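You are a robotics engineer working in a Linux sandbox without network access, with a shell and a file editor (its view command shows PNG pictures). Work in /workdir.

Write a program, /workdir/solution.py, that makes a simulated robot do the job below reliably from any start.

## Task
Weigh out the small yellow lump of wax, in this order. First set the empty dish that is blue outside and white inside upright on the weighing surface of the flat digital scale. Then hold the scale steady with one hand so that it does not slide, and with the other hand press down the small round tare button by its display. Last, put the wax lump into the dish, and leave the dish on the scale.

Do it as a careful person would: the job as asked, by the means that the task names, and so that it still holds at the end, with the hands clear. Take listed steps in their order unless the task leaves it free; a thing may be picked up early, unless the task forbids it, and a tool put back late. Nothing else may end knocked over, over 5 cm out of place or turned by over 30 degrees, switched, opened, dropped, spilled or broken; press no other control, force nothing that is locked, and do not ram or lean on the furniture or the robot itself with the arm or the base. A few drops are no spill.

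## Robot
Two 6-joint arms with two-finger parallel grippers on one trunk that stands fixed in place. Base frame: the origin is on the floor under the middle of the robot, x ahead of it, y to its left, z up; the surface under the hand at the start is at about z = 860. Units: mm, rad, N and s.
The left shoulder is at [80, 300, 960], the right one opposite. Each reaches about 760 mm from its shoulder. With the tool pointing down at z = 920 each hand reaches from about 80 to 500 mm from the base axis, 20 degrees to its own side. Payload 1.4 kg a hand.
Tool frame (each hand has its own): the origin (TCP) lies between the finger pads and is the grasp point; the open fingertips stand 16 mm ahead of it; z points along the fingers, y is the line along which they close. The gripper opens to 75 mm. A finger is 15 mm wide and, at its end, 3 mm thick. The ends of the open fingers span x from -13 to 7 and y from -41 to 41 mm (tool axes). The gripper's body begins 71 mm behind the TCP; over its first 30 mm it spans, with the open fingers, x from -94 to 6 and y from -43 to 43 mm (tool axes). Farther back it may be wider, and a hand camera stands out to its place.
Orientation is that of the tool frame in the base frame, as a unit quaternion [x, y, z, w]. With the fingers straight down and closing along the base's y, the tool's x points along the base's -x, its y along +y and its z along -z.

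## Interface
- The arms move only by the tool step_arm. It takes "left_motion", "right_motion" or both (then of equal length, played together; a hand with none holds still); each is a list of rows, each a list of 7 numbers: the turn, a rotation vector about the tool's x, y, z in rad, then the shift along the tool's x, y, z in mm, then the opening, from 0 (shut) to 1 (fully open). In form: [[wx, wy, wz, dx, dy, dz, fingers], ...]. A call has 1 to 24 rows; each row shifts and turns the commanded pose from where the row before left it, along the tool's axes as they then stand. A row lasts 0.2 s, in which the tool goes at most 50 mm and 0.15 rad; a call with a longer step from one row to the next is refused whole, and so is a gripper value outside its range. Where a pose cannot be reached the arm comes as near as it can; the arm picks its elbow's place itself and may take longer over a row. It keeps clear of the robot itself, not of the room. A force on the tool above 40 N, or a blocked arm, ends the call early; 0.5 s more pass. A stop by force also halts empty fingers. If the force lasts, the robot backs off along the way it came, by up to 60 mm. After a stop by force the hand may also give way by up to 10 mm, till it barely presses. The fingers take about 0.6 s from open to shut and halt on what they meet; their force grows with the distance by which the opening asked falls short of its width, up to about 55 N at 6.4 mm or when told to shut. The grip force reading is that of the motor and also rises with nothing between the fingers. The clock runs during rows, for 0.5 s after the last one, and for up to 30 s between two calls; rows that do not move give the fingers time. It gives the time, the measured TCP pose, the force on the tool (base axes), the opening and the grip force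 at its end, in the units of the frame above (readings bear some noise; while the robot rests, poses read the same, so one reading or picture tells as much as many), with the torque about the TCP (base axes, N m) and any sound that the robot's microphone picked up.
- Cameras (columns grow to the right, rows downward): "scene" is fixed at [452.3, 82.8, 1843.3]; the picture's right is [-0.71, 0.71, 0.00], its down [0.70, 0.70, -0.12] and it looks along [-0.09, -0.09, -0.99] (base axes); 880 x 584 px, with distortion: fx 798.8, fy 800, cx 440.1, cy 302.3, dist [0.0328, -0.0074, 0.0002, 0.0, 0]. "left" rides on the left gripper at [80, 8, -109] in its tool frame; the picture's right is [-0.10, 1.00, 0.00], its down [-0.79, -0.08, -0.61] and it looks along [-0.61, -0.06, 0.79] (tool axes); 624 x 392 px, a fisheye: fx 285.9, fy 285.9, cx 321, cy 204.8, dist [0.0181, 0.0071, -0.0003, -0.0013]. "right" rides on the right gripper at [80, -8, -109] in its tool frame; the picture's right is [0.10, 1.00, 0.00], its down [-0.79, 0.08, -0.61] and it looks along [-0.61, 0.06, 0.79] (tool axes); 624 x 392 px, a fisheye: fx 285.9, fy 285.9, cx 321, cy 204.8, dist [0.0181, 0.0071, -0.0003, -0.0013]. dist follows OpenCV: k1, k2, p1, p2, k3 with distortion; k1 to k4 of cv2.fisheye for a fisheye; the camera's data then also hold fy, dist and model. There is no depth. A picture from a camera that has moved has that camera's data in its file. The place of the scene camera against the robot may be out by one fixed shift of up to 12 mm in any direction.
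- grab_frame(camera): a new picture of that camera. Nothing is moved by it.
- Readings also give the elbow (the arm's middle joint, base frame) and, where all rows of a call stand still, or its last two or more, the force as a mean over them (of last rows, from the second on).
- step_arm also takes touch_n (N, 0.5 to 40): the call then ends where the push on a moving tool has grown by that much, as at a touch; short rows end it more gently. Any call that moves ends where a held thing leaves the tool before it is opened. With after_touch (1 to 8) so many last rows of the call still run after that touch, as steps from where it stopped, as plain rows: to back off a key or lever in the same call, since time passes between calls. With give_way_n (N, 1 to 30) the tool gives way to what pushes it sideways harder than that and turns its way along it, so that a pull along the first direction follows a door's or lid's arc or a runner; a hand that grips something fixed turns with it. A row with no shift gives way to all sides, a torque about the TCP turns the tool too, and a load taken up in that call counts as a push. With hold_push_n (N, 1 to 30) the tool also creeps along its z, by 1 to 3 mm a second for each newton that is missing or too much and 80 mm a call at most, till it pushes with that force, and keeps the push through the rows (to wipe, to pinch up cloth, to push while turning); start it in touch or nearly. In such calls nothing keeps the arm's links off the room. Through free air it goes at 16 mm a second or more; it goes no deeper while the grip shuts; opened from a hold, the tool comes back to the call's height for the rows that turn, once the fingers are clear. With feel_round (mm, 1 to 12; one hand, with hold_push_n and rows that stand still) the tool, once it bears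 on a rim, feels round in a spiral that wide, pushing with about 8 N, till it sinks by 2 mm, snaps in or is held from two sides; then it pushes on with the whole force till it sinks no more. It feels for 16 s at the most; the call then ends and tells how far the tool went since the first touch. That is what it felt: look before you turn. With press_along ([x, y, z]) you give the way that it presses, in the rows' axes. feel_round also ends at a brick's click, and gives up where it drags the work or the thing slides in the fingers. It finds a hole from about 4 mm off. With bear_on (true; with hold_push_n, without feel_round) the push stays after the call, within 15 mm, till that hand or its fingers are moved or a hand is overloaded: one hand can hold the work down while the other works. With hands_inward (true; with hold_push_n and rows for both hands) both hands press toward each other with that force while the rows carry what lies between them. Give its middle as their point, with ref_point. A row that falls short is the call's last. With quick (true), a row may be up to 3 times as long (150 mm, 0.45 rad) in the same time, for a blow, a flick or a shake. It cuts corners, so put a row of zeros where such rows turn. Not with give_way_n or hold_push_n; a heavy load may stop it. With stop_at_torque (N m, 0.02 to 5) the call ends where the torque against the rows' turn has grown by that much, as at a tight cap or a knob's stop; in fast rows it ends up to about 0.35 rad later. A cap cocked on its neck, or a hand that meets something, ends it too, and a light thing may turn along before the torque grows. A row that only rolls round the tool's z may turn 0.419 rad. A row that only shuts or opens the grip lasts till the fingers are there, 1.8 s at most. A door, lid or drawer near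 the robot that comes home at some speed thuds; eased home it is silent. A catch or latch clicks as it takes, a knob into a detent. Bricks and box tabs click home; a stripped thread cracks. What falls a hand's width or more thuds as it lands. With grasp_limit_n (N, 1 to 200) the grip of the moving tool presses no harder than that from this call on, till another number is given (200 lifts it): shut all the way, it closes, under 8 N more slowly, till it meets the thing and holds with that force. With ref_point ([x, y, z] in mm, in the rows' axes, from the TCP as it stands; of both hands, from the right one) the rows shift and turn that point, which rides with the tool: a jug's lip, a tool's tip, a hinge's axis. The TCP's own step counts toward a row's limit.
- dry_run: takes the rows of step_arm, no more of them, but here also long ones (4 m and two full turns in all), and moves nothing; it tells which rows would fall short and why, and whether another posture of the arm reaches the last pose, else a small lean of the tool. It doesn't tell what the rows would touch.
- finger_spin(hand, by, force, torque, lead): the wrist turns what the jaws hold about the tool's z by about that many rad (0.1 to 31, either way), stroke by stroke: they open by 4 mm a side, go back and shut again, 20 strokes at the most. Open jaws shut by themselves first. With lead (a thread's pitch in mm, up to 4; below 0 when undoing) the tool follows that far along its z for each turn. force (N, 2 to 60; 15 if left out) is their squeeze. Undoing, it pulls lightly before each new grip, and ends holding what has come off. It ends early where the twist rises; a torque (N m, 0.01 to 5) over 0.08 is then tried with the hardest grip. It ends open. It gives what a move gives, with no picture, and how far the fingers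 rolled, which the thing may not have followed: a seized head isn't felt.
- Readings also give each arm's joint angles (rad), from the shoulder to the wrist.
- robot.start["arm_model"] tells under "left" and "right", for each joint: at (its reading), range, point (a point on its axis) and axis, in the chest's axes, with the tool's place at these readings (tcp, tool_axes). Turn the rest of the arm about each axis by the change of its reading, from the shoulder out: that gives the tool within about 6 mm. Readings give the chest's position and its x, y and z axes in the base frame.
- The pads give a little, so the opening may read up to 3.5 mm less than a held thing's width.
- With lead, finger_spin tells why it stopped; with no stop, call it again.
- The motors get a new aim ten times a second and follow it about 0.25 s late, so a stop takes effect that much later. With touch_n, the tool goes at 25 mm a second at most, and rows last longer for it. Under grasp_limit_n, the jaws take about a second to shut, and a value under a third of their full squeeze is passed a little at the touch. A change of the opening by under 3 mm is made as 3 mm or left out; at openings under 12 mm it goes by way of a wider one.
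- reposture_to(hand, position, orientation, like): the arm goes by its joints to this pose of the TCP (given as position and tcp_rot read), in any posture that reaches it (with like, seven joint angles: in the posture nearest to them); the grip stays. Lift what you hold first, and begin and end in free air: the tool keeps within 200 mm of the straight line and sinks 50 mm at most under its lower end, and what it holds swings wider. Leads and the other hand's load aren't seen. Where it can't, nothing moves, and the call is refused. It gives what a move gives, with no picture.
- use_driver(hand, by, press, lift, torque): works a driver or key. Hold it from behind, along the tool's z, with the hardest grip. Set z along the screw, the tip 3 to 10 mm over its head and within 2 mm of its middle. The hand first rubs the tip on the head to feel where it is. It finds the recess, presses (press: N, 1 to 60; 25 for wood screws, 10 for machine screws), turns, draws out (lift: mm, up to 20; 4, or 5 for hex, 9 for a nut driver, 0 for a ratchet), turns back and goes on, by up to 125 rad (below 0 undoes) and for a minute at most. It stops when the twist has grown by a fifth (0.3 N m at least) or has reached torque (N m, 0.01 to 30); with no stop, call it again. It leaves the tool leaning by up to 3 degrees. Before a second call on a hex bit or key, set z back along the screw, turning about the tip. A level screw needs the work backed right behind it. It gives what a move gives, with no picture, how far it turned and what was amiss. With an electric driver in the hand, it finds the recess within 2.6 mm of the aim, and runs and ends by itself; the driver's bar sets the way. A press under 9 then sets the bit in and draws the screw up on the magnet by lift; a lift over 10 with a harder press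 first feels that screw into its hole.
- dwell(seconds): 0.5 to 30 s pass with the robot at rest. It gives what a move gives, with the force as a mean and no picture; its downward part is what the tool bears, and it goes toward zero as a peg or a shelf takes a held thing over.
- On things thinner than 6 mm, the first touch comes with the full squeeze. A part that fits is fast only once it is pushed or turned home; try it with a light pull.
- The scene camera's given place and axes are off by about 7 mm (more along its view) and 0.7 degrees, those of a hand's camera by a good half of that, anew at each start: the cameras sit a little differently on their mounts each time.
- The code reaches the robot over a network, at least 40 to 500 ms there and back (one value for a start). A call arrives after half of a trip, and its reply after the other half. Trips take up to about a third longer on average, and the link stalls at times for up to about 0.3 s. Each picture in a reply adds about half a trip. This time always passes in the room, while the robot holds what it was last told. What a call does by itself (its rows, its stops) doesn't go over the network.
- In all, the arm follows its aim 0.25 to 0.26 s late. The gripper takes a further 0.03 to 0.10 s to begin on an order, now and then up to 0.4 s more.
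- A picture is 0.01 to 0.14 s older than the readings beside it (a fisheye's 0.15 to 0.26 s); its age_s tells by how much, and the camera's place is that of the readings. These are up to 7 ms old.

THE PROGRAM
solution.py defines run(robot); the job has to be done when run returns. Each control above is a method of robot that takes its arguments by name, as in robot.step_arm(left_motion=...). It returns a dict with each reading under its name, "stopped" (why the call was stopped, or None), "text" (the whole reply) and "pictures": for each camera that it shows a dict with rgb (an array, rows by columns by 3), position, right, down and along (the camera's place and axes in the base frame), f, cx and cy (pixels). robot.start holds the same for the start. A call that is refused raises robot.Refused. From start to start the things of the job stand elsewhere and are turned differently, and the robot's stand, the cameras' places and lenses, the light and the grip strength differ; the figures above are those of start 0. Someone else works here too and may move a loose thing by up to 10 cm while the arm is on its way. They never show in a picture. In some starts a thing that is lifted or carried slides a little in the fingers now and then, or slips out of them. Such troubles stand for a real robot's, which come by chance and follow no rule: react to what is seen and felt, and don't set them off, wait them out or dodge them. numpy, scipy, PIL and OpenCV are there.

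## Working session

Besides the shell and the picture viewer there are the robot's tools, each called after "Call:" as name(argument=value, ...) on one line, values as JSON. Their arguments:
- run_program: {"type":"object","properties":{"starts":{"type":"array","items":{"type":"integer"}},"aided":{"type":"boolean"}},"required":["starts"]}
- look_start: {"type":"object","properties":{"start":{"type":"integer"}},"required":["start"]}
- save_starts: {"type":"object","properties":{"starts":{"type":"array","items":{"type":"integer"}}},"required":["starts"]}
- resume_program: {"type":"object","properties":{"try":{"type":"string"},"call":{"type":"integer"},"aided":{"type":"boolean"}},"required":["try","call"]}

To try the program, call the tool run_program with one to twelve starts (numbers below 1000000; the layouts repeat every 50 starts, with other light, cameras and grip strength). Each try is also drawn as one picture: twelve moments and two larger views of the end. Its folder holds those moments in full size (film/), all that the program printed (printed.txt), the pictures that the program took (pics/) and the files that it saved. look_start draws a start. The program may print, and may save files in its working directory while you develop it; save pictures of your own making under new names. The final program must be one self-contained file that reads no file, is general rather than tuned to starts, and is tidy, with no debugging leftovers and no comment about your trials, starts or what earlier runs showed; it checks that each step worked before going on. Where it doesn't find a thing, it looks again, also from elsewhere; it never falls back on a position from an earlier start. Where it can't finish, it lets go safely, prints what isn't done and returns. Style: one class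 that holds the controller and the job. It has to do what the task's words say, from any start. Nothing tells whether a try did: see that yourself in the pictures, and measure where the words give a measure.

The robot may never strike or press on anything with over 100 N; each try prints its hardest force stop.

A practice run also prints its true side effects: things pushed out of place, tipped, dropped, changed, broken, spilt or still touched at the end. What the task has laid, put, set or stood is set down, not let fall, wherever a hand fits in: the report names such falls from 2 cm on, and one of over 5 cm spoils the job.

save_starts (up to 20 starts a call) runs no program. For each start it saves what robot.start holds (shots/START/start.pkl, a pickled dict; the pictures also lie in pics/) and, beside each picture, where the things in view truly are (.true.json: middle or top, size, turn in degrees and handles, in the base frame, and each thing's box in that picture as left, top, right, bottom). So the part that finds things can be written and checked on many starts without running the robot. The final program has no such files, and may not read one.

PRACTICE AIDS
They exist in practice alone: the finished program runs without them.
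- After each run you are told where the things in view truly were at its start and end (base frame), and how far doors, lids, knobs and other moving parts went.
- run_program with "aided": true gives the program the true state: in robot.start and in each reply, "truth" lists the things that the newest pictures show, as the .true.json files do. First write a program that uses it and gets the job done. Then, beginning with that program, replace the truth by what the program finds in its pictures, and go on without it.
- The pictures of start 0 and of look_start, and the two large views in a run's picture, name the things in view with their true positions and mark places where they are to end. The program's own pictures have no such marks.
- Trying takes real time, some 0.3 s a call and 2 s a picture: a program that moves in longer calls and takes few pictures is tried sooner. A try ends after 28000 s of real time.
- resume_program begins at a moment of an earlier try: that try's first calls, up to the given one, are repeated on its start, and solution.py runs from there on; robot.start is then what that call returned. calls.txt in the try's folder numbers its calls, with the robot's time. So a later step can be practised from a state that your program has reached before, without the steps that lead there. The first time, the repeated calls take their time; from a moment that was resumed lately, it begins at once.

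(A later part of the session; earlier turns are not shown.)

View /workdir/viz/c1.png

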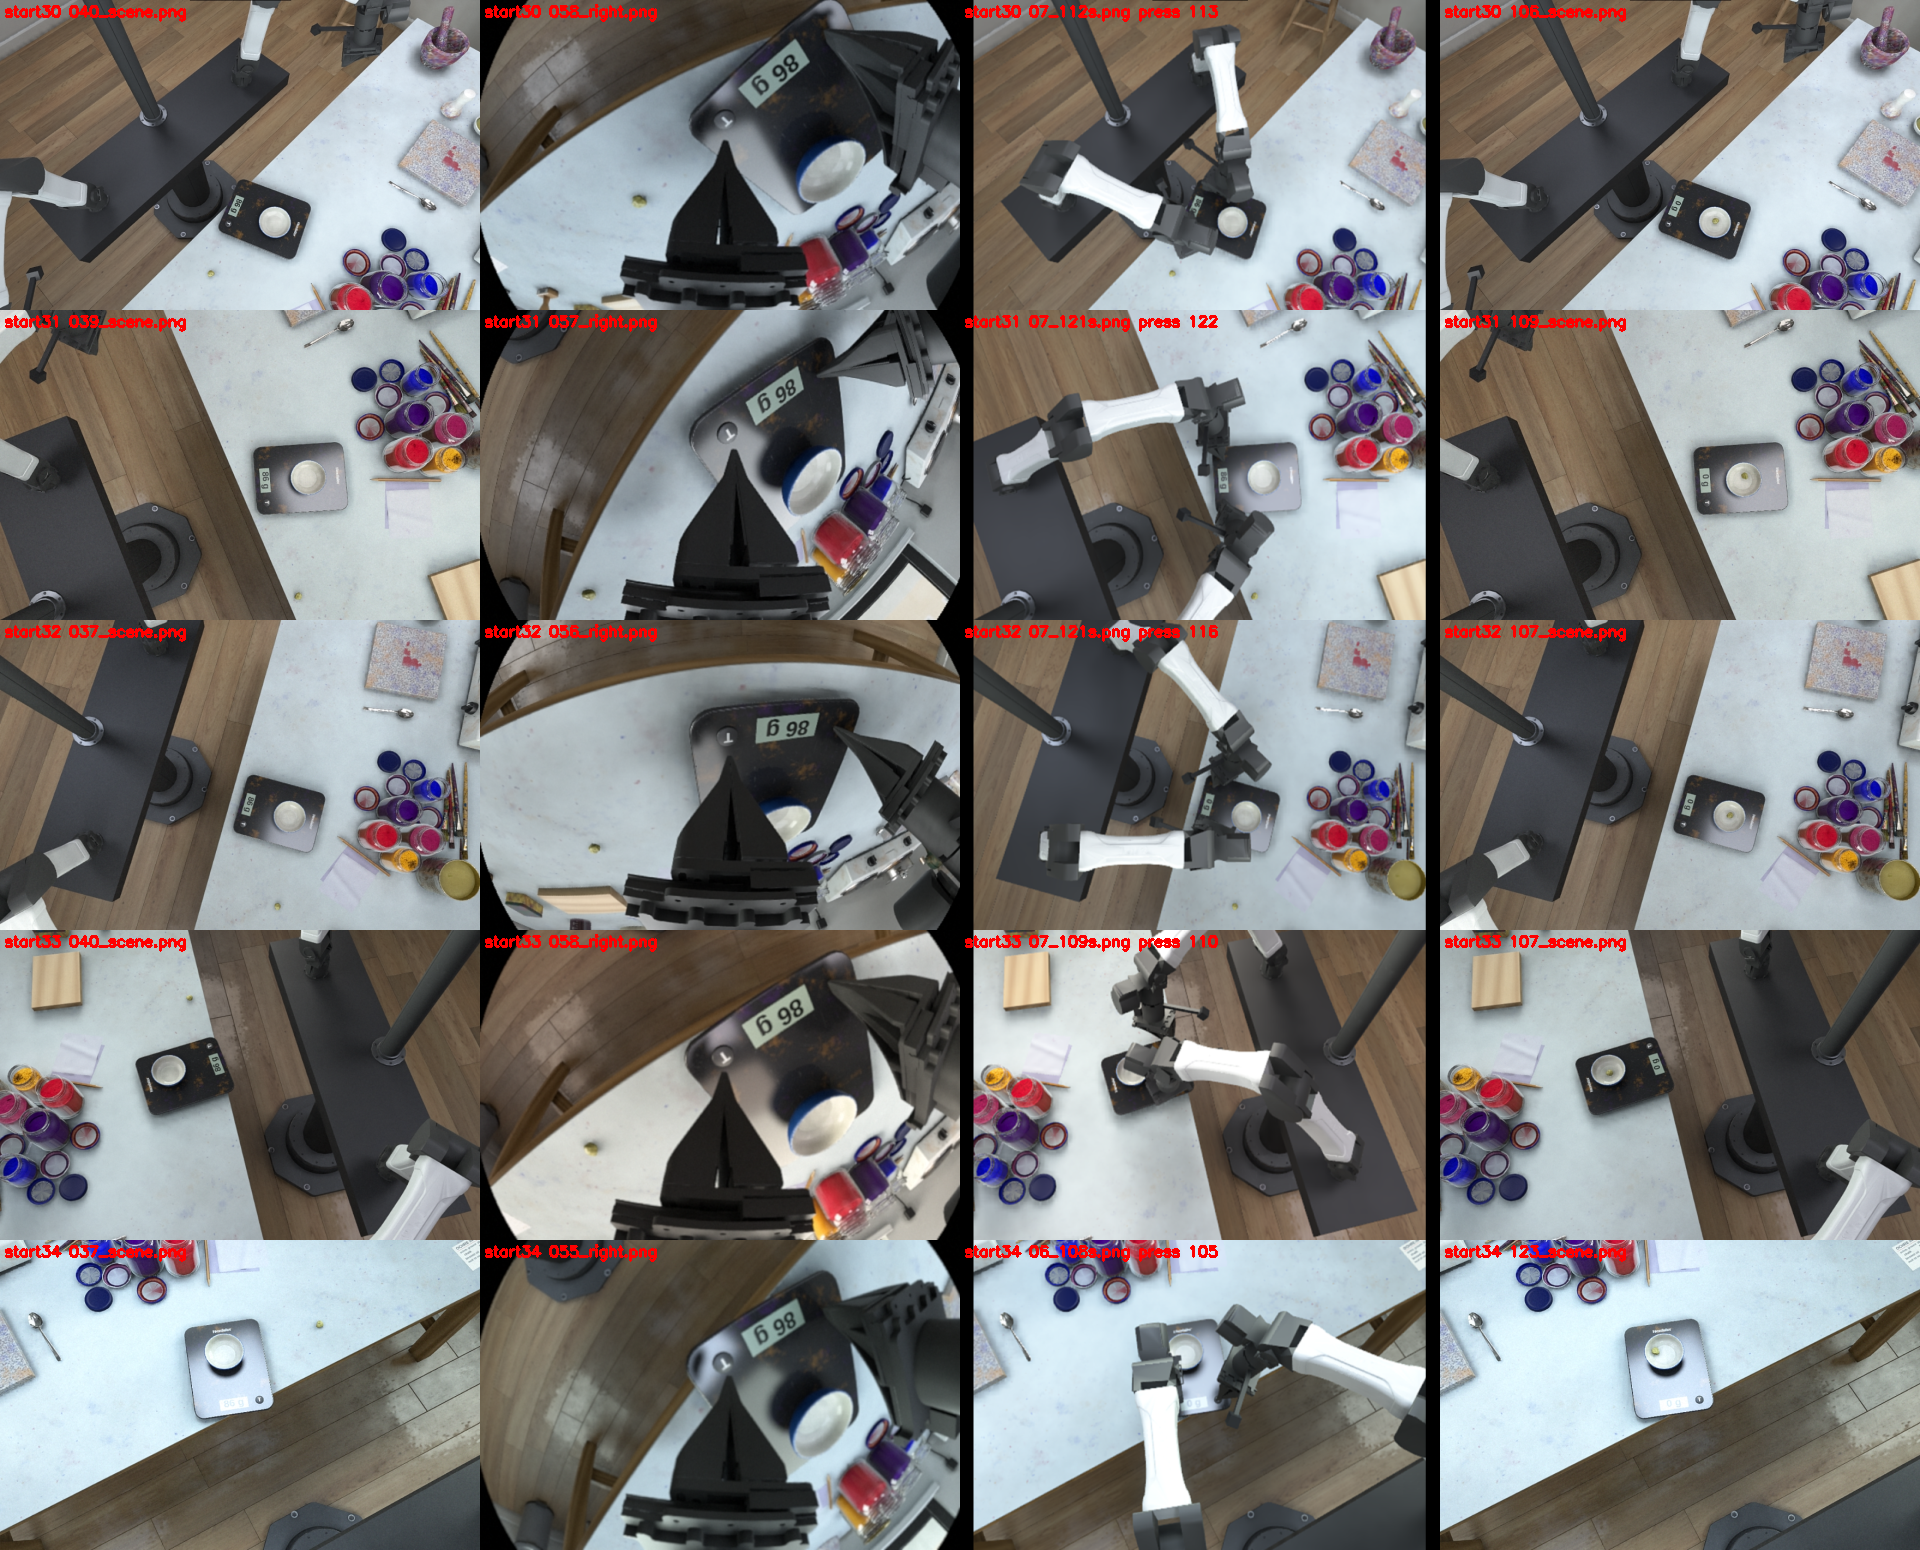

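View /workdir/viz/c2.png

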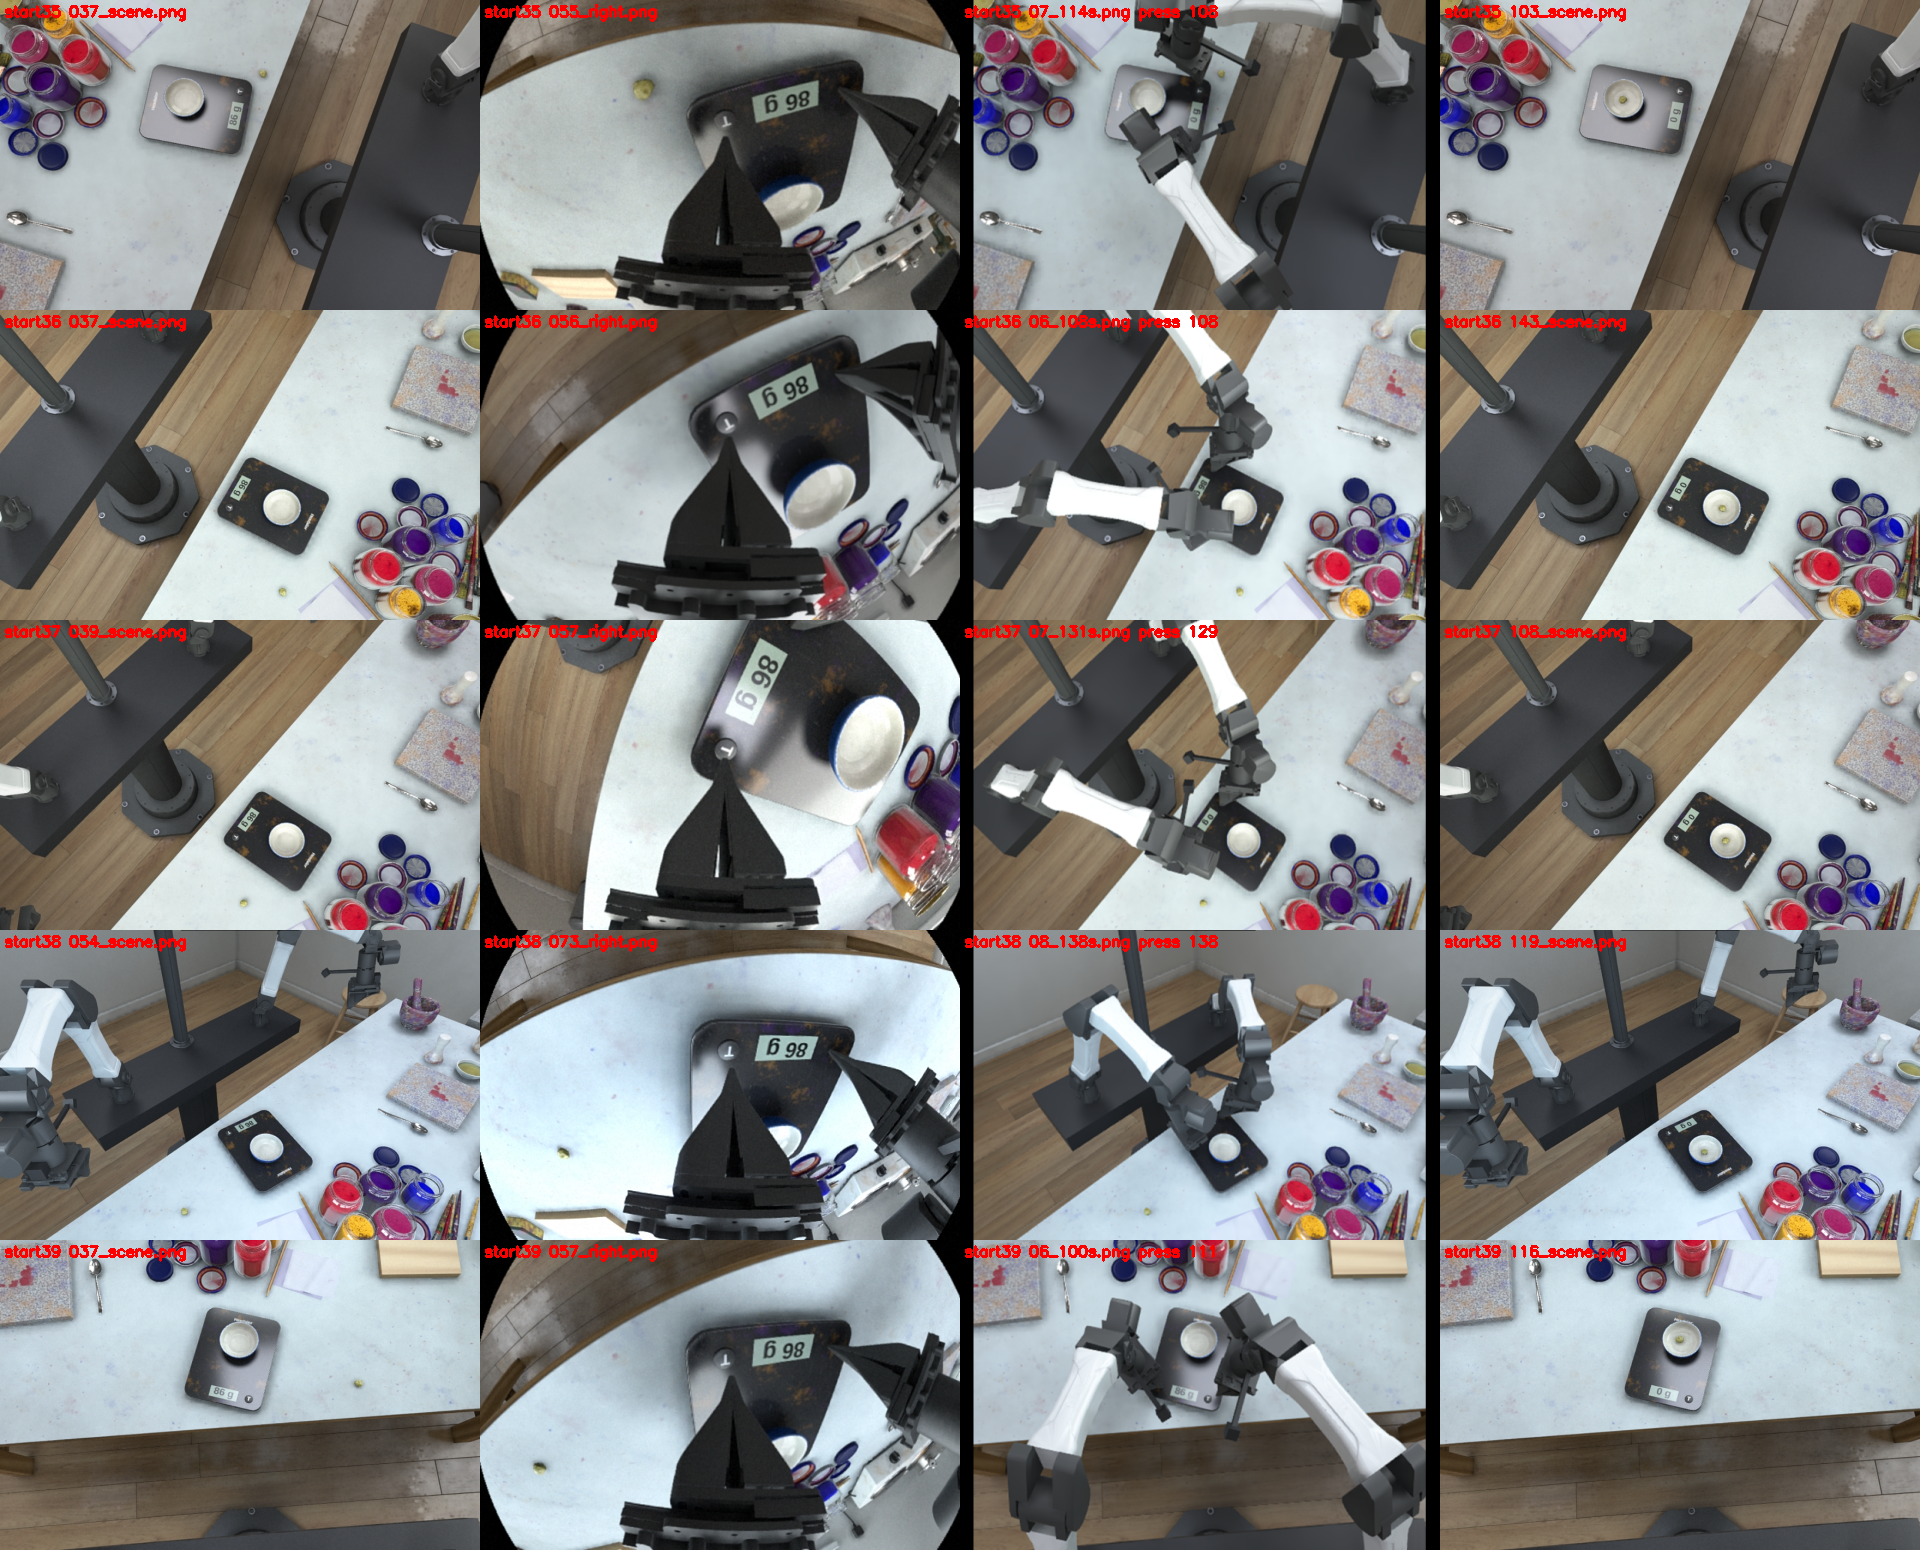

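Call:
run_program(starts=[40,41,42,43,44,45,46,47,48,49])

```text
start 40: the program ran to its end; ended at 182 s after 78 calls; force stops 0; side effects: none; picture: runs/040_start40/film.png
truly, at the start (base frame, mm): weighing dish middle [601.0, 139.0, 875.0], turned 90.0 degrees; pigment scale pan top [513.0, -29.0, 878.0], turned -83.0 degrees; pigment scale middle [495.0, -31.0, 869.0], turned -83.0 degrees; pigment scale tare button middle [417.0, -97.0, 879.0], slid to -0.0 (shut 0.0, open 2.0); wax lump middle [506.0, -188.0, 865.0], turned 126.0 degrees; white tissue middle [747.0, -224.0, 861.0], its own corners [[718.0, -150.0, 861.0], [677.0, -262.0, 860.0], [775.0, -298.0, 860.0], [816.0, -186.0, 862.0]], 100% lying open; lilac tissue middle [749.0, -203.0, 860.0], its own corners [[727.0, -126.0, 860.0], [676.0, -234.0, 860.0], [771.0, -279.0, 860.0], [822.0, -171.0, 860.0]], 100% lying open; pigment spoon middle [750.0, 275.0, 867.0], turned 5.0 degrees; granite grinding slab middle [765.0, 435.0, 870.0], turned -87.0 degrees; pencil middle [771.0, -142.0, 863.0], turned 157.0 degrees; birch painting panel middle [780.0, -470.0, 869.0], turned -94.0 degrees; porcelain muller middle [685.0, 610.0, 911.0], turned -90.0 degrees; navy jar lid middle [784.0, 131.0, 865.0], turned -90.0 degrees; batch stamp middle [630.0, -670.0, 899.0], turned -90.0 degrees; recipe card middle [480.0, -730.0, 860.0], its own corners [[438.0, -669.0, 860.0], [447.0, -796.0, 860.0], [522.0, -791.0, 860.0], [513.0, -664.0, 860.0]], 100% lying open; red pigment jar middle [782.0, -83.0, 917.0], turned -90.0 degrees
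truly, at the end (base frame, mm): weighing dish middle [525.0, -38.0, 893.0], turned 73.0 degrees; pigment scale pan top [513.0, -29.0, 878.0], turned -83.0 degrees; pigment scale middle [495.0, -31.0, 869.0], turned -83.0 degrees; pigment scale tare button middle [417.0, -97.0, 879.0], slid to -0.0 (shut 0.0, open 2.0); wax lump middle [524.0, -37.0, 891.0], turned 81.0 degrees; recipe card middle [480.0, -730.0, 860.0], its own corners [[438.0, -669.0, 860.0], [447.0, -796.0, 860.0], [522.0, -791.0, 860.0], [513.0, -664.0, 860.0]], 100% lying open; batch stamp middle [630.0, -670.0, 899.0], turned -90.0 degrees; porcelain muller middle [685.0, 610.0, 911.0], turned -90.0 degrees
truly, parts that move: pigment scale tare button slides from 0 (shut) to 2 (open) mm: -0 at the start, -0 to 2 on the way, -0 at the end
The wax is weighed out.

start 41: the program ran to its end; ended at 195 s after 81 calls; force stops 0; side effects: none; picture: runs/040_start41/film.png
truly, at the start (base frame, mm): weighing dish middle [555.0, 124.0, 875.0], turned -142.0 degrees; pigment scale pan top [448.0, -163.0, 878.0], turned -76.0 degrees; pigment scale middle [431.0, -167.0, 869.0], turned -76.0 degrees; pigment scale tare button middle [360.0, -241.0, 879.0], slid to -0.0 (shut 0.0, open 2.0); wax lump middle [430.0, -349.0, 865.0], turned -74.0 degrees; granite grinding slab middle [715.0, 385.0, 870.0], turned -87.0 degrees; pigment spoon middle [700.0, 225.0, 867.0], turned 5.0 degrees; porcelain muller middle [635.0, 560.0, 911.0], turned -90.0 degrees; white tissue middle [697.0, -274.0, 861.0], its own corners [[668.0, -200.0, 861.0], [627.0, -312.0, 860.0], [725.0, -348.0, 860.0], [766.0, -236.0, 862.0]], 100% lying open; lilac tissue middle [699.0, -253.0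, 860.0], its own corners [[677.0, -176.0, 860.0], [626.0, -284.0, 860.0], [721.0, -329.0, 860.0], [772.0, -221.0, 860.0]], 100% lying open; navy jar lid middle [734.0, 81.0, 865.0], turned -90.0 degrees; mortar middle [486.0, 710.0, 905.0], turned -60.0 degrees; pencil middle [721.0, -192.0, 863.0], turned 157.0 degrees; dish of linseed oil middle [745.0, 565.0, 875.0], turned -90.0 degrees
truly, at the end (base frame, mm): weighing dish middle [446.0, -170.0, 893.0], turned -172.0 degrees; pigment scale pan top [449.0, -163.0, 878.0], turned -76.0 degrees; pigment scale middle [431.0, -167.0, 869.0], turned -76.0 degrees; pigment scale tare button middle [361.0, -241.0, 879.0], slid to -0.0 (shut 0.0, open 2.0); wax lump middle [445.0, -169.0, 891.0], turned -48.0 degrees; recipe card middle [430.0, -780.0, 860.0], its own corners [[388.0, -719.0, 860.0], [397.0, -846.0, 860.0], [472.0, -841.0, 860.0], [463.0, -714.0, 860.0]], 100% lying open; batch stamp middle [580.0, -720.0, 899.0], turned -90.0 degrees; birch painting panel middle [730.0, -520.0, 869.0], turned -94.0 degrees
truly, parts that move: pigment scale tare button slides from 0 (shut) to 2 (open) mm: -0 at the start, -0 to 2 on the way, -0 at the end
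The wax is weighed out.

start 42: the program ran to its end; ended at 208 s after 81 calls; force stops 0; side effects: none; picture: runs/040_start42/film.png
truly, at the start (base frame, mm): weighing dish middle [437.0, 96.0, 875.0], turned -11.0 degrees; pigment scale pan top [496.0, -63.0, 878.0], turned -82.0 degrees; pigment scale middle [478.0, -66.0, 869.0], turned -82.0 degrees; pigment scale tare button middle [401.0, -133.0, 879.0], slid to -0.0 (shut 0.0, open 2.0); wax lump middle [512.0, -268.0, 865.0], turned 47.0 degrees; white tissue middle [697.0, -224.0, 861.0], its own corners [[668.0, -150.0, 861.0], [627.0, -262.0, 860.0], [725.0, -298.0, 860.0], [766.0, -186.0, 862.0]], 100% lying open; lilac tissue middle [699.0, -203.0, 860.0], its own corners [[677.0, -126.0, 860.0], [626.0, -234.0, 860.0], [721.0, -279.0, 860.0], [772.0, -171.0, 860.0]], 100% lying open; pigment spoon middle [700.0, 275.0, 867.0], turned 5.0 degrees; granite grinding slab middle [715.0, 435.0, 870.0], turned -87.0 degrees; pencil middle [721.0, -142.0, 863.0], turned 157.0 degrees; birch painting panel middle [730.0, -470.0, 869.0], turned -94.0 degrees; navy jar lid middle [734.0, 131.0, 865.0], turned -90.0 degrees; porcelain muller middle [635.0, 610.0, 911.0], turned -90.0 degrees; red pigment jar middle [732.0, -83.0, 917.0], turned -90.0 degrees; batch stamp middle [580.0, -670.0, 899.0], turned -90.0 degrees; red-stained jar lid middle [697.0, 13.0, 865.0], turned 90.0 degrees
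truly, at the end (base frame, mm): weighing dish middle [506.0, -66.0, 893.0], turned -18.0 degrees; pigment scale pan top [496.0, -64.0, 878.0], turned -82.0 degrees; pigment scale middle [478.0, -66.0, 869.0], turned -82.0 degrees; pigment scale tare button middle [401.0, -133.0, 879.0], slid to -0.0 (shut 0.0, open 2.0); wax lump middle [501.0, -65.0, 891.0], turned 63.0 degrees; recipe card middle [430.0, -730.0, 860.0], its own corners [[388.0, -669.0, 860.0], [397.0, -796.0, 860.0], [472.0, -791.0, 860.0], [463.0, -664.0, 860.0]], 100% lying open; batch stamp middle [580.0, -670.0, 899.0], turned -90.0 degrees; porcelain muller middle [635.0, 610.0, 911.0], turned -90.0 degrees; ink pad middle [480.0, -900.0, 868.0], turned -90.0 degrees; granite grinding slab middle [715.0, 435.0, 870.0], turned -87.0 degrees; birch painting panel middle [730.0, -470.0, 869.0], turned -94.0 degrees
truly, parts that move: pigment scale tare button slides from 0 (shut) to 2 (open) mm: -0 at the start, -0 to 2 on the way, -0 at the end
The wax is weighed out.

start 43: the program ran to its end; ended at 198 s after 81 calls; force stops 0; side effects: none; picture: runs/040_start43/film.png
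truly, at the start (base frame, mm): weighing dish middle [593.0, 205.0, 875.0], turned 9.0 degrees; pigment scale pan top [556.0, -41.0, 878.0], turned -90.0 degrees; pigment scale middle [538.0, -41.0, 869.0], turned -90.0 degrees; pigment scale tare button middle [452.0, -96.0, 879.0], slid to -0.0 (shut 0.0, open 2.0); wax lump middle [447.0, -312.0, 865.0], turned -60.0 degrees; white tissue middle [747.0, -224.0, 861.0], its own corners [[718.0, -150.0, 861.0], [677.0, -262.0, 860.0], [775.0, -298.0, 860.0], [816.0, -186.0, 862.0]], 100% lying open; lilac tissue middle [749.0, -203.0, 860.0], its own corners [[727.0, -126.0, 860.0], [676.0, -234.0, 860.0], [771.0, -279.0, 860.0], [822.0, -171.0, 860.0]], 100% lying open; pigment spoon middle [750.0, 275.0, 867.0], turned 5.0 degrees; granite grinding slab middle [765.0, 435.0, 870.0], turned -87.0 degrees; pencil middle [771.0, -142.0, 863.0], turned 157.0 degrees; birch painting panel middle [780.0, -470.0, 869.0], turned -94.0 degrees; porcelain muller middle [685.0, 610.0, 911.0], turned -90.0 degrees; navy jar lid middle [784.0, 131.0, 865.0], turned -90.0 degrees; batch stamp middle [630.0, -670.0, 899.0], turned -90.0 degrees; recipe card middle [480.0, -730.0, 860.0], its own corners [[438.0, -669.0, 860.0], [447.0, -796.0, 860.0], [522.0, -791.0, 860.0], [513.0, -664.0, 860.0]], 100% lying open; red pigment jar middle [782.0, -83.0, 917.0], turned -90.0 degrees
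truly, at the end (base frame, mm): weighing dish middle [561.0, -45.0, 893.0], turned -20.0 degrees; pigment scale pan top [556.0, -41.0, 878.0], turned -90.0 degrees; pigment scale middle [538.0, -41.0, 869.0], turned -90.0 degrees; pigment scale tare button middle [452.0, -97.0, 879.0], slid to -0.0 (shut 0.0, open 2.0); wax lump middle [564.0, -42.0, 891.0], turned -30.0 degrees; recipe card middle [480.0, -730.0, 860.0], its own corners [[438.0, -669.0, 860.0], [447.0, -796.0, 860.0], [522.0, -791.0, 860.0], [513.0, -664.0, 860.0]], 100% lying open; batch stamp middle [630.0, -670.0, 899.0], turned -90.0 degrees; porcelain muller middle [685.0, 610.0, 911.0], turned -90.0 degrees
truly, parts that move: pigment scale tare button slides from 0 (shut) to 2 (open) mm: -0 at the start, -0 to 2 on the way, -0 at the end
The wax is weighed out.

start 44: the program ran to its end; ended at 198 s after 81 calls; force stops 0; side effects: none; picture: runs/040_start44/film.png
truly, at the start (base frame, mm): weighing dish middle [429.0, 130.0, 875.0], turned -98.0 degrees; pigment scale pan top [556.0, -118.0, 878.0], turned -101.0 degrees; pigment scale middle [538.0, -115.0, 869.0], turned -101.0 degrees; pigment scale tare button middle [443.0, -153.0, 879.0], slid to -0.0 (shut 0.0, open 2.0); wax lump middle [528.0, -309.0, 865.0], turned 92.0 degrees; white tissue middle [747.0, -274.0, 861.0], its own corners [[718.0, -200.0, 861.0], [677.0, -312.0, 860.0], [775.0, -348.0, 860.0], [816.0, -236.0, 862.0]], 100% lying open; lilac tissue middle [749.0, -253.0, 860.0], its own corners [[727.0, -176.0, 860.0], [676.0, -284.0, 860.0], [771.0, -329.0, 860.0], [822.0, -221.0, 860.0]], 100% lying open; granite grinding slab middle [765.0, 385.0, 870.0], turned -87.0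 degrees; pigment spoon middle [750.0, 225.0, 867.0], turned 5.0 degrees; porcelain muller middle [685.0, 560.0, 911.0], turned -90.0 degrees; pencil middle [771.0, -192.0, 863.0], turned 157.0 degrees; red pigment jar middle [782.0, -133.0, 917.0], turned -90.0 degrees; mortar middle [536.0, 710.0, 905.0], turned -60.0 degrees; red-stained jar lid middle [747.0, -37.0, 865.0], turned 90.0 degrees; birch painting panel middle [780.0, -520.0, 869.0], turned -94.0 degrees; navy jar lid middle [784.0, 81.0, 865.0], turned -90.0 degrees
truly, at the end (base frame, mm): weighing dish middle [557.0, -111.0, 893.0], turned -123.0 degrees; pigment scale pan top [556.0, -118.0, 878.0], turned -100.0 degrees; pigment scale middle [538.0, -115.0, 869.0], turned -100.0 degrees; pigment scale tare button middle [444.0, -154.0, 879.0], slid to -0.0 (shut 0.0, open 2.0); wax lump middle [560.0, -109.0, 891.0], turned 41.0 degrees; mortar middle [536.0, 710.0, 905.0], turned -60.0 degrees; recipe card middle [480.0, -780.0, 860.0], its own corners [[438.0, -719.0, 860.0], [447.0, -846.0, 860.0], [522.0, -841.0, 860.0], [513.0, -714.0, 860.0]], 100% lying open; porcelain muller middle [685.0, 560.0, 911.0], turned -90.0 degrees; batch stamp middle [630.0, -720.0, 899.0], turned -90.0 degrees
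truly, parts that move: pigment scale tare button slides from 0 (shut) to 2 (open) mm: -0 at the start, -0 to 2 on the way, -0 at the end
The wax is weighed out.

start 45: the program ran to its end; ended at 546 s after 218 calls; force stops 0; side effects: none; picture: runs/040_start45/film.png
truly, at the start (base frame, mm): weighing dish middle [653.0, 238.0, 875.0], turned 3.0 degrees; pigment scale pan top [683.0, 7.0, 878.0], turned -61.0 degrees; pigment scale middle [667.0, -2.0, 869.0], turned -61.0 degrees; pigment scale tare button middle [619.0, -92.0, 879.0], slid to -0.0 (shut 0.0, open 2.0); wax lump middle [559.0, -272.0, 865.0], turned 103.0 degrees; recipe card middle [630.0, -680.0, 860.0], its own corners [[588.0, -619.0, 860.0], [597.0, -746.0, 860.0], [672.0, -741.0, 860.0], [663.0, -614.0, 860.0]], 100% lying open
truly, at the end (base frame, mm): weighing dish middle [665.0, 3.0, 893.0], turned -15.0 degrees; pigment scale pan top [683.0, 7.0, 878.0], turned -61.0 degrees; pigment scale middle [667.0, -2.0, 869.0], turned -61.0 degrees; pigment scale tare button middle [619.0, -92.0, 879.0], slid to -0.0 (shut 0.0, open 2.0); wax lump middle [674.0, 10.0, 891.0], turned 20.0 degrees; recipe card middle [630.0, -680.0, 860.0], its own corners [[588.0, -619.0, 860.0], [597.0, -746.0, 860.0], [672.0, -741.0, 860.0], [663.0, -614.0, 860.0]], 100% lying open
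truly, parts that move: pigment scale tare button slides from 0 (shut) to 2 (open) mm: -0 at the start, -0 to 2 on the way, -0 at the end
Trouble: the hand cannot see the dish.
Trouble: the hand cannot see the dish.
Trouble: the hand cannot see the dish.
The wax is weighed out.

start 46: the program ran to its end; ended at 181 s after 77 calls; force stops 0; side effects: none; picture: runs/040_start46/film.png
truly, at the start (base frame, mm): weighing dish middle [496.0, 201.0, 875.0], turned -85.0 degrees; pigment scale pan top [480.0, -18.0, 878.0], turned -86.0 degrees; pigment scale middle [462.0, -19.0, 869.0], turned -86.0 degrees; pigment scale tare button middle [380.0, -79.0, 879.0], slid to -0.0 (shut 0.0, open 2.0); wax lump middle [388.0, -187.0, 865.0], turned -26.0 degrees; white tissue middle [697.0, -224.0, 861.0], its own corners [[668.0, -150.0, 861.0], [627.0, -262.0, 860.0], [725.0, -298.0, 860.0], [766.0, -186.0, 862.0]], 100% lying open; lilac tissue middle [699.0, -203.0, 860.0], its own corners [[677.0, -126.0, 860.0], [626.0, -234.0, 860.0], [721.0, -279.0, 860.0], [772.0, -171.0, 860.0]], 100% lying open; pigment spoon middle [700.0, 275.0, 867.0], turned 5.0 degrees; granite grinding slab middle [715.0, 435.0, 870.0], turned -87.0 degrees; pencil middle [721.0, -142.0, 863.0], turned 157.0 degrees; birch painting panel middle [730.0, -470.0, 869.0], turned -94.0 degrees; navy jar lid middle [734.0, 131.0, 865.0], turned -90.0 degrees; porcelain muller middle [635.0, 610.0, 911.0], turned -90.0 degrees; red pigment jar middle [732.0, -83.0, 917.0], turned -90.0 degrees; batch stamp middle [580.0, -670.0, 899.0], turned -90.0 degrees; red-stained jar lid middle [697.0, 13.0, 865.0], turned 90.0 degrees
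truly, at the end (base frame, mm): weighing dish middle [489.0, -27.0, 893.0], turned -111.0 degrees; pigment scale pan top [480.0, -18.0, 878.0], turned -86.0 degrees; pigment scale middle [462.0, -19.0, 869.0], turned -86.0 degrees; pigment scale tare button middle [380.0, -80.0, 879.0], slid to -0.0 (shut 0.0, open 2.0); wax lump middle [488.0, -26.0, 891.0], turned -9.0 degrees; recipe card middle [430.0, -730.0, 860.0], its own corners [[388.0, -669.0, 860.0], [397.0, -796.0, 860.0], [472.0, -791.0, 860.0], [463.0, -664.0, 860.0]], 100% lying open; batch stamp middle [580.0, -670.0, 899.0], turned -90.0 degrees; porcelain muller middle [635.0, 610.0, 911.0], turned -90.0 degrees; ink pad middle [480.0, -900.0, 868.0], turned -90.0 degrees; granite grinding slab middle [715.0, 435.0, 870.0], turned -87.0 degrees; birch painting panel middle [730.0, -470.0, 869.0], turned -94.0 degrees
truly, parts that move: pigment scale tare button slides from 0 (shut) to 2 (open) mm: -0 at the start, -0 to 2 on the way, -0 at the end
The wax is weighed out.

start 47: the program ran to its end; ended at 261 s after 116 calls; force stops 0; side effects: none; picture: runs/040_start47/film.png
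truly, at the start (base frame, mm): weighing dish middle [548.0, 250.0, 875.0], turned 74.0 degrees; pigment scale pan top [546.0, 37.0, 878.0], turned -63.0 degrees; pigment scale middle [530.0, 29.0, 869.0], turned -63.0 degrees; pigment scale tare button middle [479.0, -59.0, 879.0], slid to -0.0 (shut 0.0, open 2.0); wax lump middle [636.0, -182.0, 865.0], turned -40.0 degrees; white tissue middle [747.0, -174.0, 861.0], its own corners [[718.0, -100.0, 861.0], [677.0, -212.0, 860.0], [775.0, -248.0, 860.0], [816.0, -136.0, 862.0]], 100% lying open; pigment spoon middle [750.0, 325.0, 867.0], turned 5.0 degrees; lilac tissue middle [749.0, -153.0, 860.0], its own corners [[727.0, -76.0, 860.0], [676.0, -184.0, 860.0], [771.0, -229.0, 860.0], [822.0, -121.0, 860.0]], 100% lying open; recipe card middle [480.0, -680.0, 860.0], its own corners [[438.0, -619.0, 860.0], [447.0, -746.0, 860.0], [522.0, -741.0, 860.0], [513.0, -614.0, 860.0]], 100% lying open; batch stamp middle [630.0, -620.0, 899.0], turned -90.0 degrees; birch painting panel middle [780.0, -420.0, 869.0], turned -94.0 degrees; navy jar lid middle [784.0, 181.0, 865.0], turned -90.0 degrees; granite grinding slab middle [765.0, 485.0, 870.0], turned -87.0 degrees; red-stained jar lid middle [747.0, 63.0, 865.0], turned 90.0 degrees; pencil middle [771.0, -92.0, 863.0], turned 157.0 degrees
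truly, at the end (base frame, mm): weighing dish middle [552.0, 37.0, 893.0], turned 43.0 degrees; pigment scale pan top [546.0, 37.0, 878.0], turned -63.0 degrees; pigment scale middle [530.0, 29.0, 869.0], turned -63.0 degrees; pigment scale tare button middle [479.0, -60.0, 879.0], slid to -0.0 (shut 0.0, open 2.0); wax lump middle [556.0, 46.0, 891.0], turned -111.0 degrees; recipe card middle [480.0, -680.0, 860.0], its own corners [[438.0, -619.0, 860.0], [447.0, -746.0, 860.0], [522.0, -741.0, 860.0], [513.0, -614.0, 860.0]], 100% lying open; mortar middle [536.0, 810.0, 905.0], turned -60.0 degrees; porcelain muller middle [685.0, 660.0, 911.0], turned -90.0 degrees
truly, parts that move: pigment scale tare button slides from 0 (shut) to 2 (open) mm: -0 at the start, -0 to 2 on the way, -0 at the end
Trouble: a thing was moved as the hand came near.
Trouble: the right hand was stopped (stopped in row 4 (right hand): the held thing left the tool; the commanded pose is now the measured one).
The wax is weighed out.

start 48: the program ran to its end; ended at 216 s after 82 calls; force stops 0; side effects: none; picture: runs/040_start48/film.png
truly, at the start (base frame, mm): weighing dish middle [559.0, 204.0, 875.0], turned 153.0 degrees; pigment scale pan top [558.0, -57.0, 878.0], turned -79.0 degrees; pigment scale middle [540.0, -60.0, 869.0], turned -79.0 degrees; pigment scale tare button middle [466.0, -130.0, 879.0], slid to -0.0 (shut 0.0, open 2.0); wax lump middle [628.0, -229.0, 865.0], turned 42.0 degrees; white tissue middle [747.0, -224.0, 861.0], its own corners [[718.0, -150.0, 861.0], [677.0, -262.0, 860.0], [775.0, -298.0, 860.0], [816.0, -186.0, 862.0]], 100% lying open; lilac tissue middle [749.0, -203.0, 860.0], its own corners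 [[727.0, -126.0, 860.0], [676.0, -234.0, 860.0], [771.0, -279.0, 860.0], [822.0, -171.0, 860.0]], 100% lying open; pigment spoon middle [750.0, 275.0, 867.0], turned 5.0 degrees; granite grinding slab middle [765.0, 435.0, 870.0], turned -87.0 degrees; pencil middle [771.0, -142.0, 863.0], turned 157.0 degrees; birch painting panel middle [780.0, -470.0, 869.0], turned -94.0 degrees; porcelain muller middle [685.0, 610.0, 911.0], turned -90.0 degrees; navy jar lid middle [784.0, 131.0, 865.0], turned -90.0 degrees; batch stamp middle [630.0, -670.0, 899.0], turned -90.0 degrees; red pigment jar middle [782.0, -83.0, 917.0], turned -90.0 degrees; recipe card middle [480.0, -730.0, 860.0], its own corners [[438.0, -669.0, 860.0], [447.0, -796.0, 860.0], [522.0, -791.0, 860.0], [513.0, -664.0, 860.0]], 100% lying open
truly, at the end (base frame, mm): weighing dish middle [567.0, -63.0, 893.0], turned 131.0 degrees; pigment scale pan top [558.0, -57.0, 878.0], turned -79.0 degrees; pigment scale middle [540.0, -60.0, 869.0], turned -79.0 degrees; pigment scale tare button middle [466.0, -131.0, 879.0], slid to -0.0 (shut 0.0, open 2.0); wax lump middle [567.0, -64.0, 891.0], turned 58.0 degrees; recipe card middle [480.0, -730.0, 860.0], its own corners [[438.0, -669.0, 860.0], [447.0, -796.0, 860.0], [522.0, -791.0, 860.0], [513.0, -664.0, 860.0]], 100% lying open; pestle middle [507.0, 779.0, 954.0], turned -34.0 degrees; mortar middle [536.0, 760.0, 905.0], turned -60.0 degrees; batch stamp middle [630.0, -670.0, 899.0], turned -90.0 degrees; porcelain muller middle [685.0, 610.0, 911.0], turned -90.0 degrees; ink pad middle [530.0, -900.0, 868.0], turned -90.0 degrees
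truly, parts that move: pigment scale tare button slides from 0 (shut) to 2 (open) mm: -0 at the start, -0 to 2 on the way, -0 at the end
The wax is weighed out.

start 49: the program ran to its end; ended at 204 s after 83 calls; force stops 0; side effects: none; picture: runs/040_start49/film.png
truly, at the start (base frame, mm): weighing dish middle [656.0, 177.0, 875.0], turned 159.0 degrees; pigment scale pan top [601.0, -38.0, 878.0], turned -111.0 degrees; pigment scale middle [584.0, -31.0, 869.0], turned -111.0 degrees; pigment scale tare button middle [484.0, -51.0, 879.0], slid to -0.0 (shut 0.0, open 2.0); wax lump middle [457.0, -267.0, 865.0], turned 149.0 degrees; white tissue middle [797.0, -224.0, 861.0], its own corners [[768.0, -150.0, 861.0], [727.0, -262.0, 860.0], [825.0, -298.0, 860.0], [866.0, -186.0, 862.0]], 100% lying open; lilac tissue middle [799.0, -203.0, 860.0], its own corners [[777.0, -126.0, 860.0], [726.0, -234.0, 860.0], [821.0, -279.0, 860.0], [872.0, -171.0, 860.0]], 100% lying open; pigment spoon middle [800.0, 275.0, 867.0], turned 5.0 degrees; granite grinding slab middle [815.0, 435.0, 870.0], turned -87.0 degrees
truly, at the end (base frame, mm): weighing dish middle [599.0, -37.0, 893.0], turned 140.0 degrees; pigment scale pan top [601.0, -38.0, 878.0], turned -111.0 degrees; pigment scale middle [584.0, -31.0, 869.0], turned -111.0 degrees; pigment scale tare button middle [484.0, -51.0, 879.0], slid to -0.0 (shut 0.0, open 2.0); wax lump middle [606.0, -32.0, 891.0], turned 174.0 degrees; recipe card middle [530.0, -730.0, 860.0], its own corners [[488.0, -669.0, 860.0], [497.0, -796.0, 860.0], [572.0, -791.0, 860.0], [563.0, -664.0, 860.0]], 100% lying open
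truly, parts that move: pigment scale tare button slides from 0 (shut) to 2 (open) mm: -0 at the start, -0 to 2 on the way, -0 at the end
The wax is weighed out.
```

```bash
cd /workdir; python3 - <<'E'
import cv2,glob,os,numpy as np
def row(run,sl):
    ps=[p for p in sorted(glob.glob(f'runs/{run}/pics/*.png')) if not os.path.basename(p).startswith('000')][sl]
    ims=[]
    for p in ps:
        im=cv2.resize(cv2.imread(p),(480,310),interpolation=cv2.INTER_AREA)
        cv2.putText(im,run+' '+os.path.basename(p),(4,16),0,0.5,(0,0,255),2); ims.append(im)
    return np.hstack(ims)
cv2.imwrite('viz/c3.png',np.vstack([row('039_start34',slice(-4,None)),row('039_start38',slice(0,4)),row('039_start38',slice(4,8))]))
E
sed -n 1,20p runs/039_start38/calls.txt | tr '\n' ';'
```

```text
1 1.9 s step_arm;2 5.3 s step_arm;3 7.1 s step_arm;4 10.5 s step_arm;5 10.6 s grab_frame;6 15.6 s step_arm;7 21.1 s step_arm;8 26.0 s step_arm;9 26.1 s grab_frame;10 28.0 s step_arm;11 28.1 s grab_frame;12 30.8 s step_arm;13 36.2 s step_arm;14 41.1 s step_arm;15 41.2 s grab_frame;16 46.5 s step_arm;17 52.0 s step_arm;18 56.1 s step_arm;19 56.2 s grab_frame;20 58.2 s step_arm;
```

View /workdir/viz/c3.png

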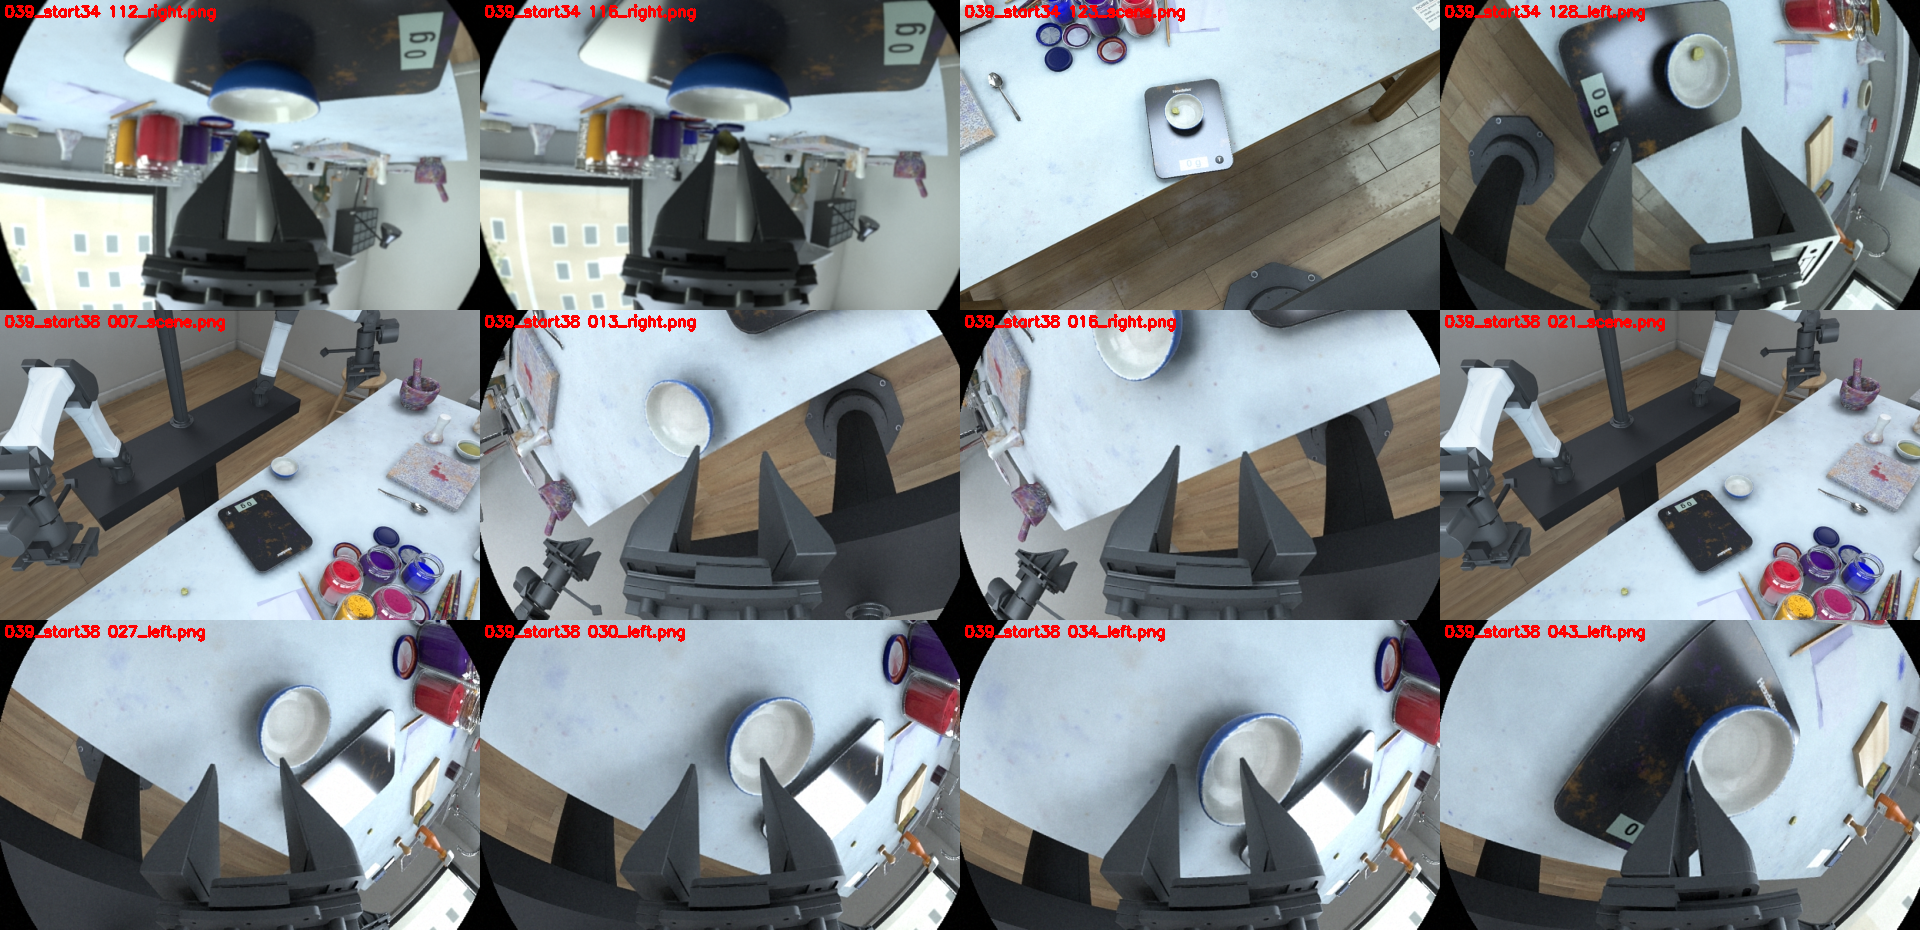

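```bash
cd /workdir; python3 - <<'E'
import cv2,glob,os,numpy as np
def sheet(run,first,name):
    ps=[p for p in sorted(glob.glob(f'runs/{run}/pics/*.png')) if not os.path.basename(p).startswith('000')][first:]
    ims=[]
    for p in ps:
        im=cv2.resize(cv2.imread(p),(380,245),interpolation=cv2.INTER_AREA)
        cv2.putText(im,os.path.basename(p),(4,16),0,0.5,(0,0,255),2); ims.append(im)
    while len(ims)%5: ims.append(ims[0]*0)
    cv2.imwrite('viz/'+name,np.vstack([np.hstack(ims[i:i+5]) for i in range(0,len(ims),5)]))
sheet('040_start45',10,'c4.png'); sheet('040_start47',0,'c5.png')
E
```

```text
(no output)
```

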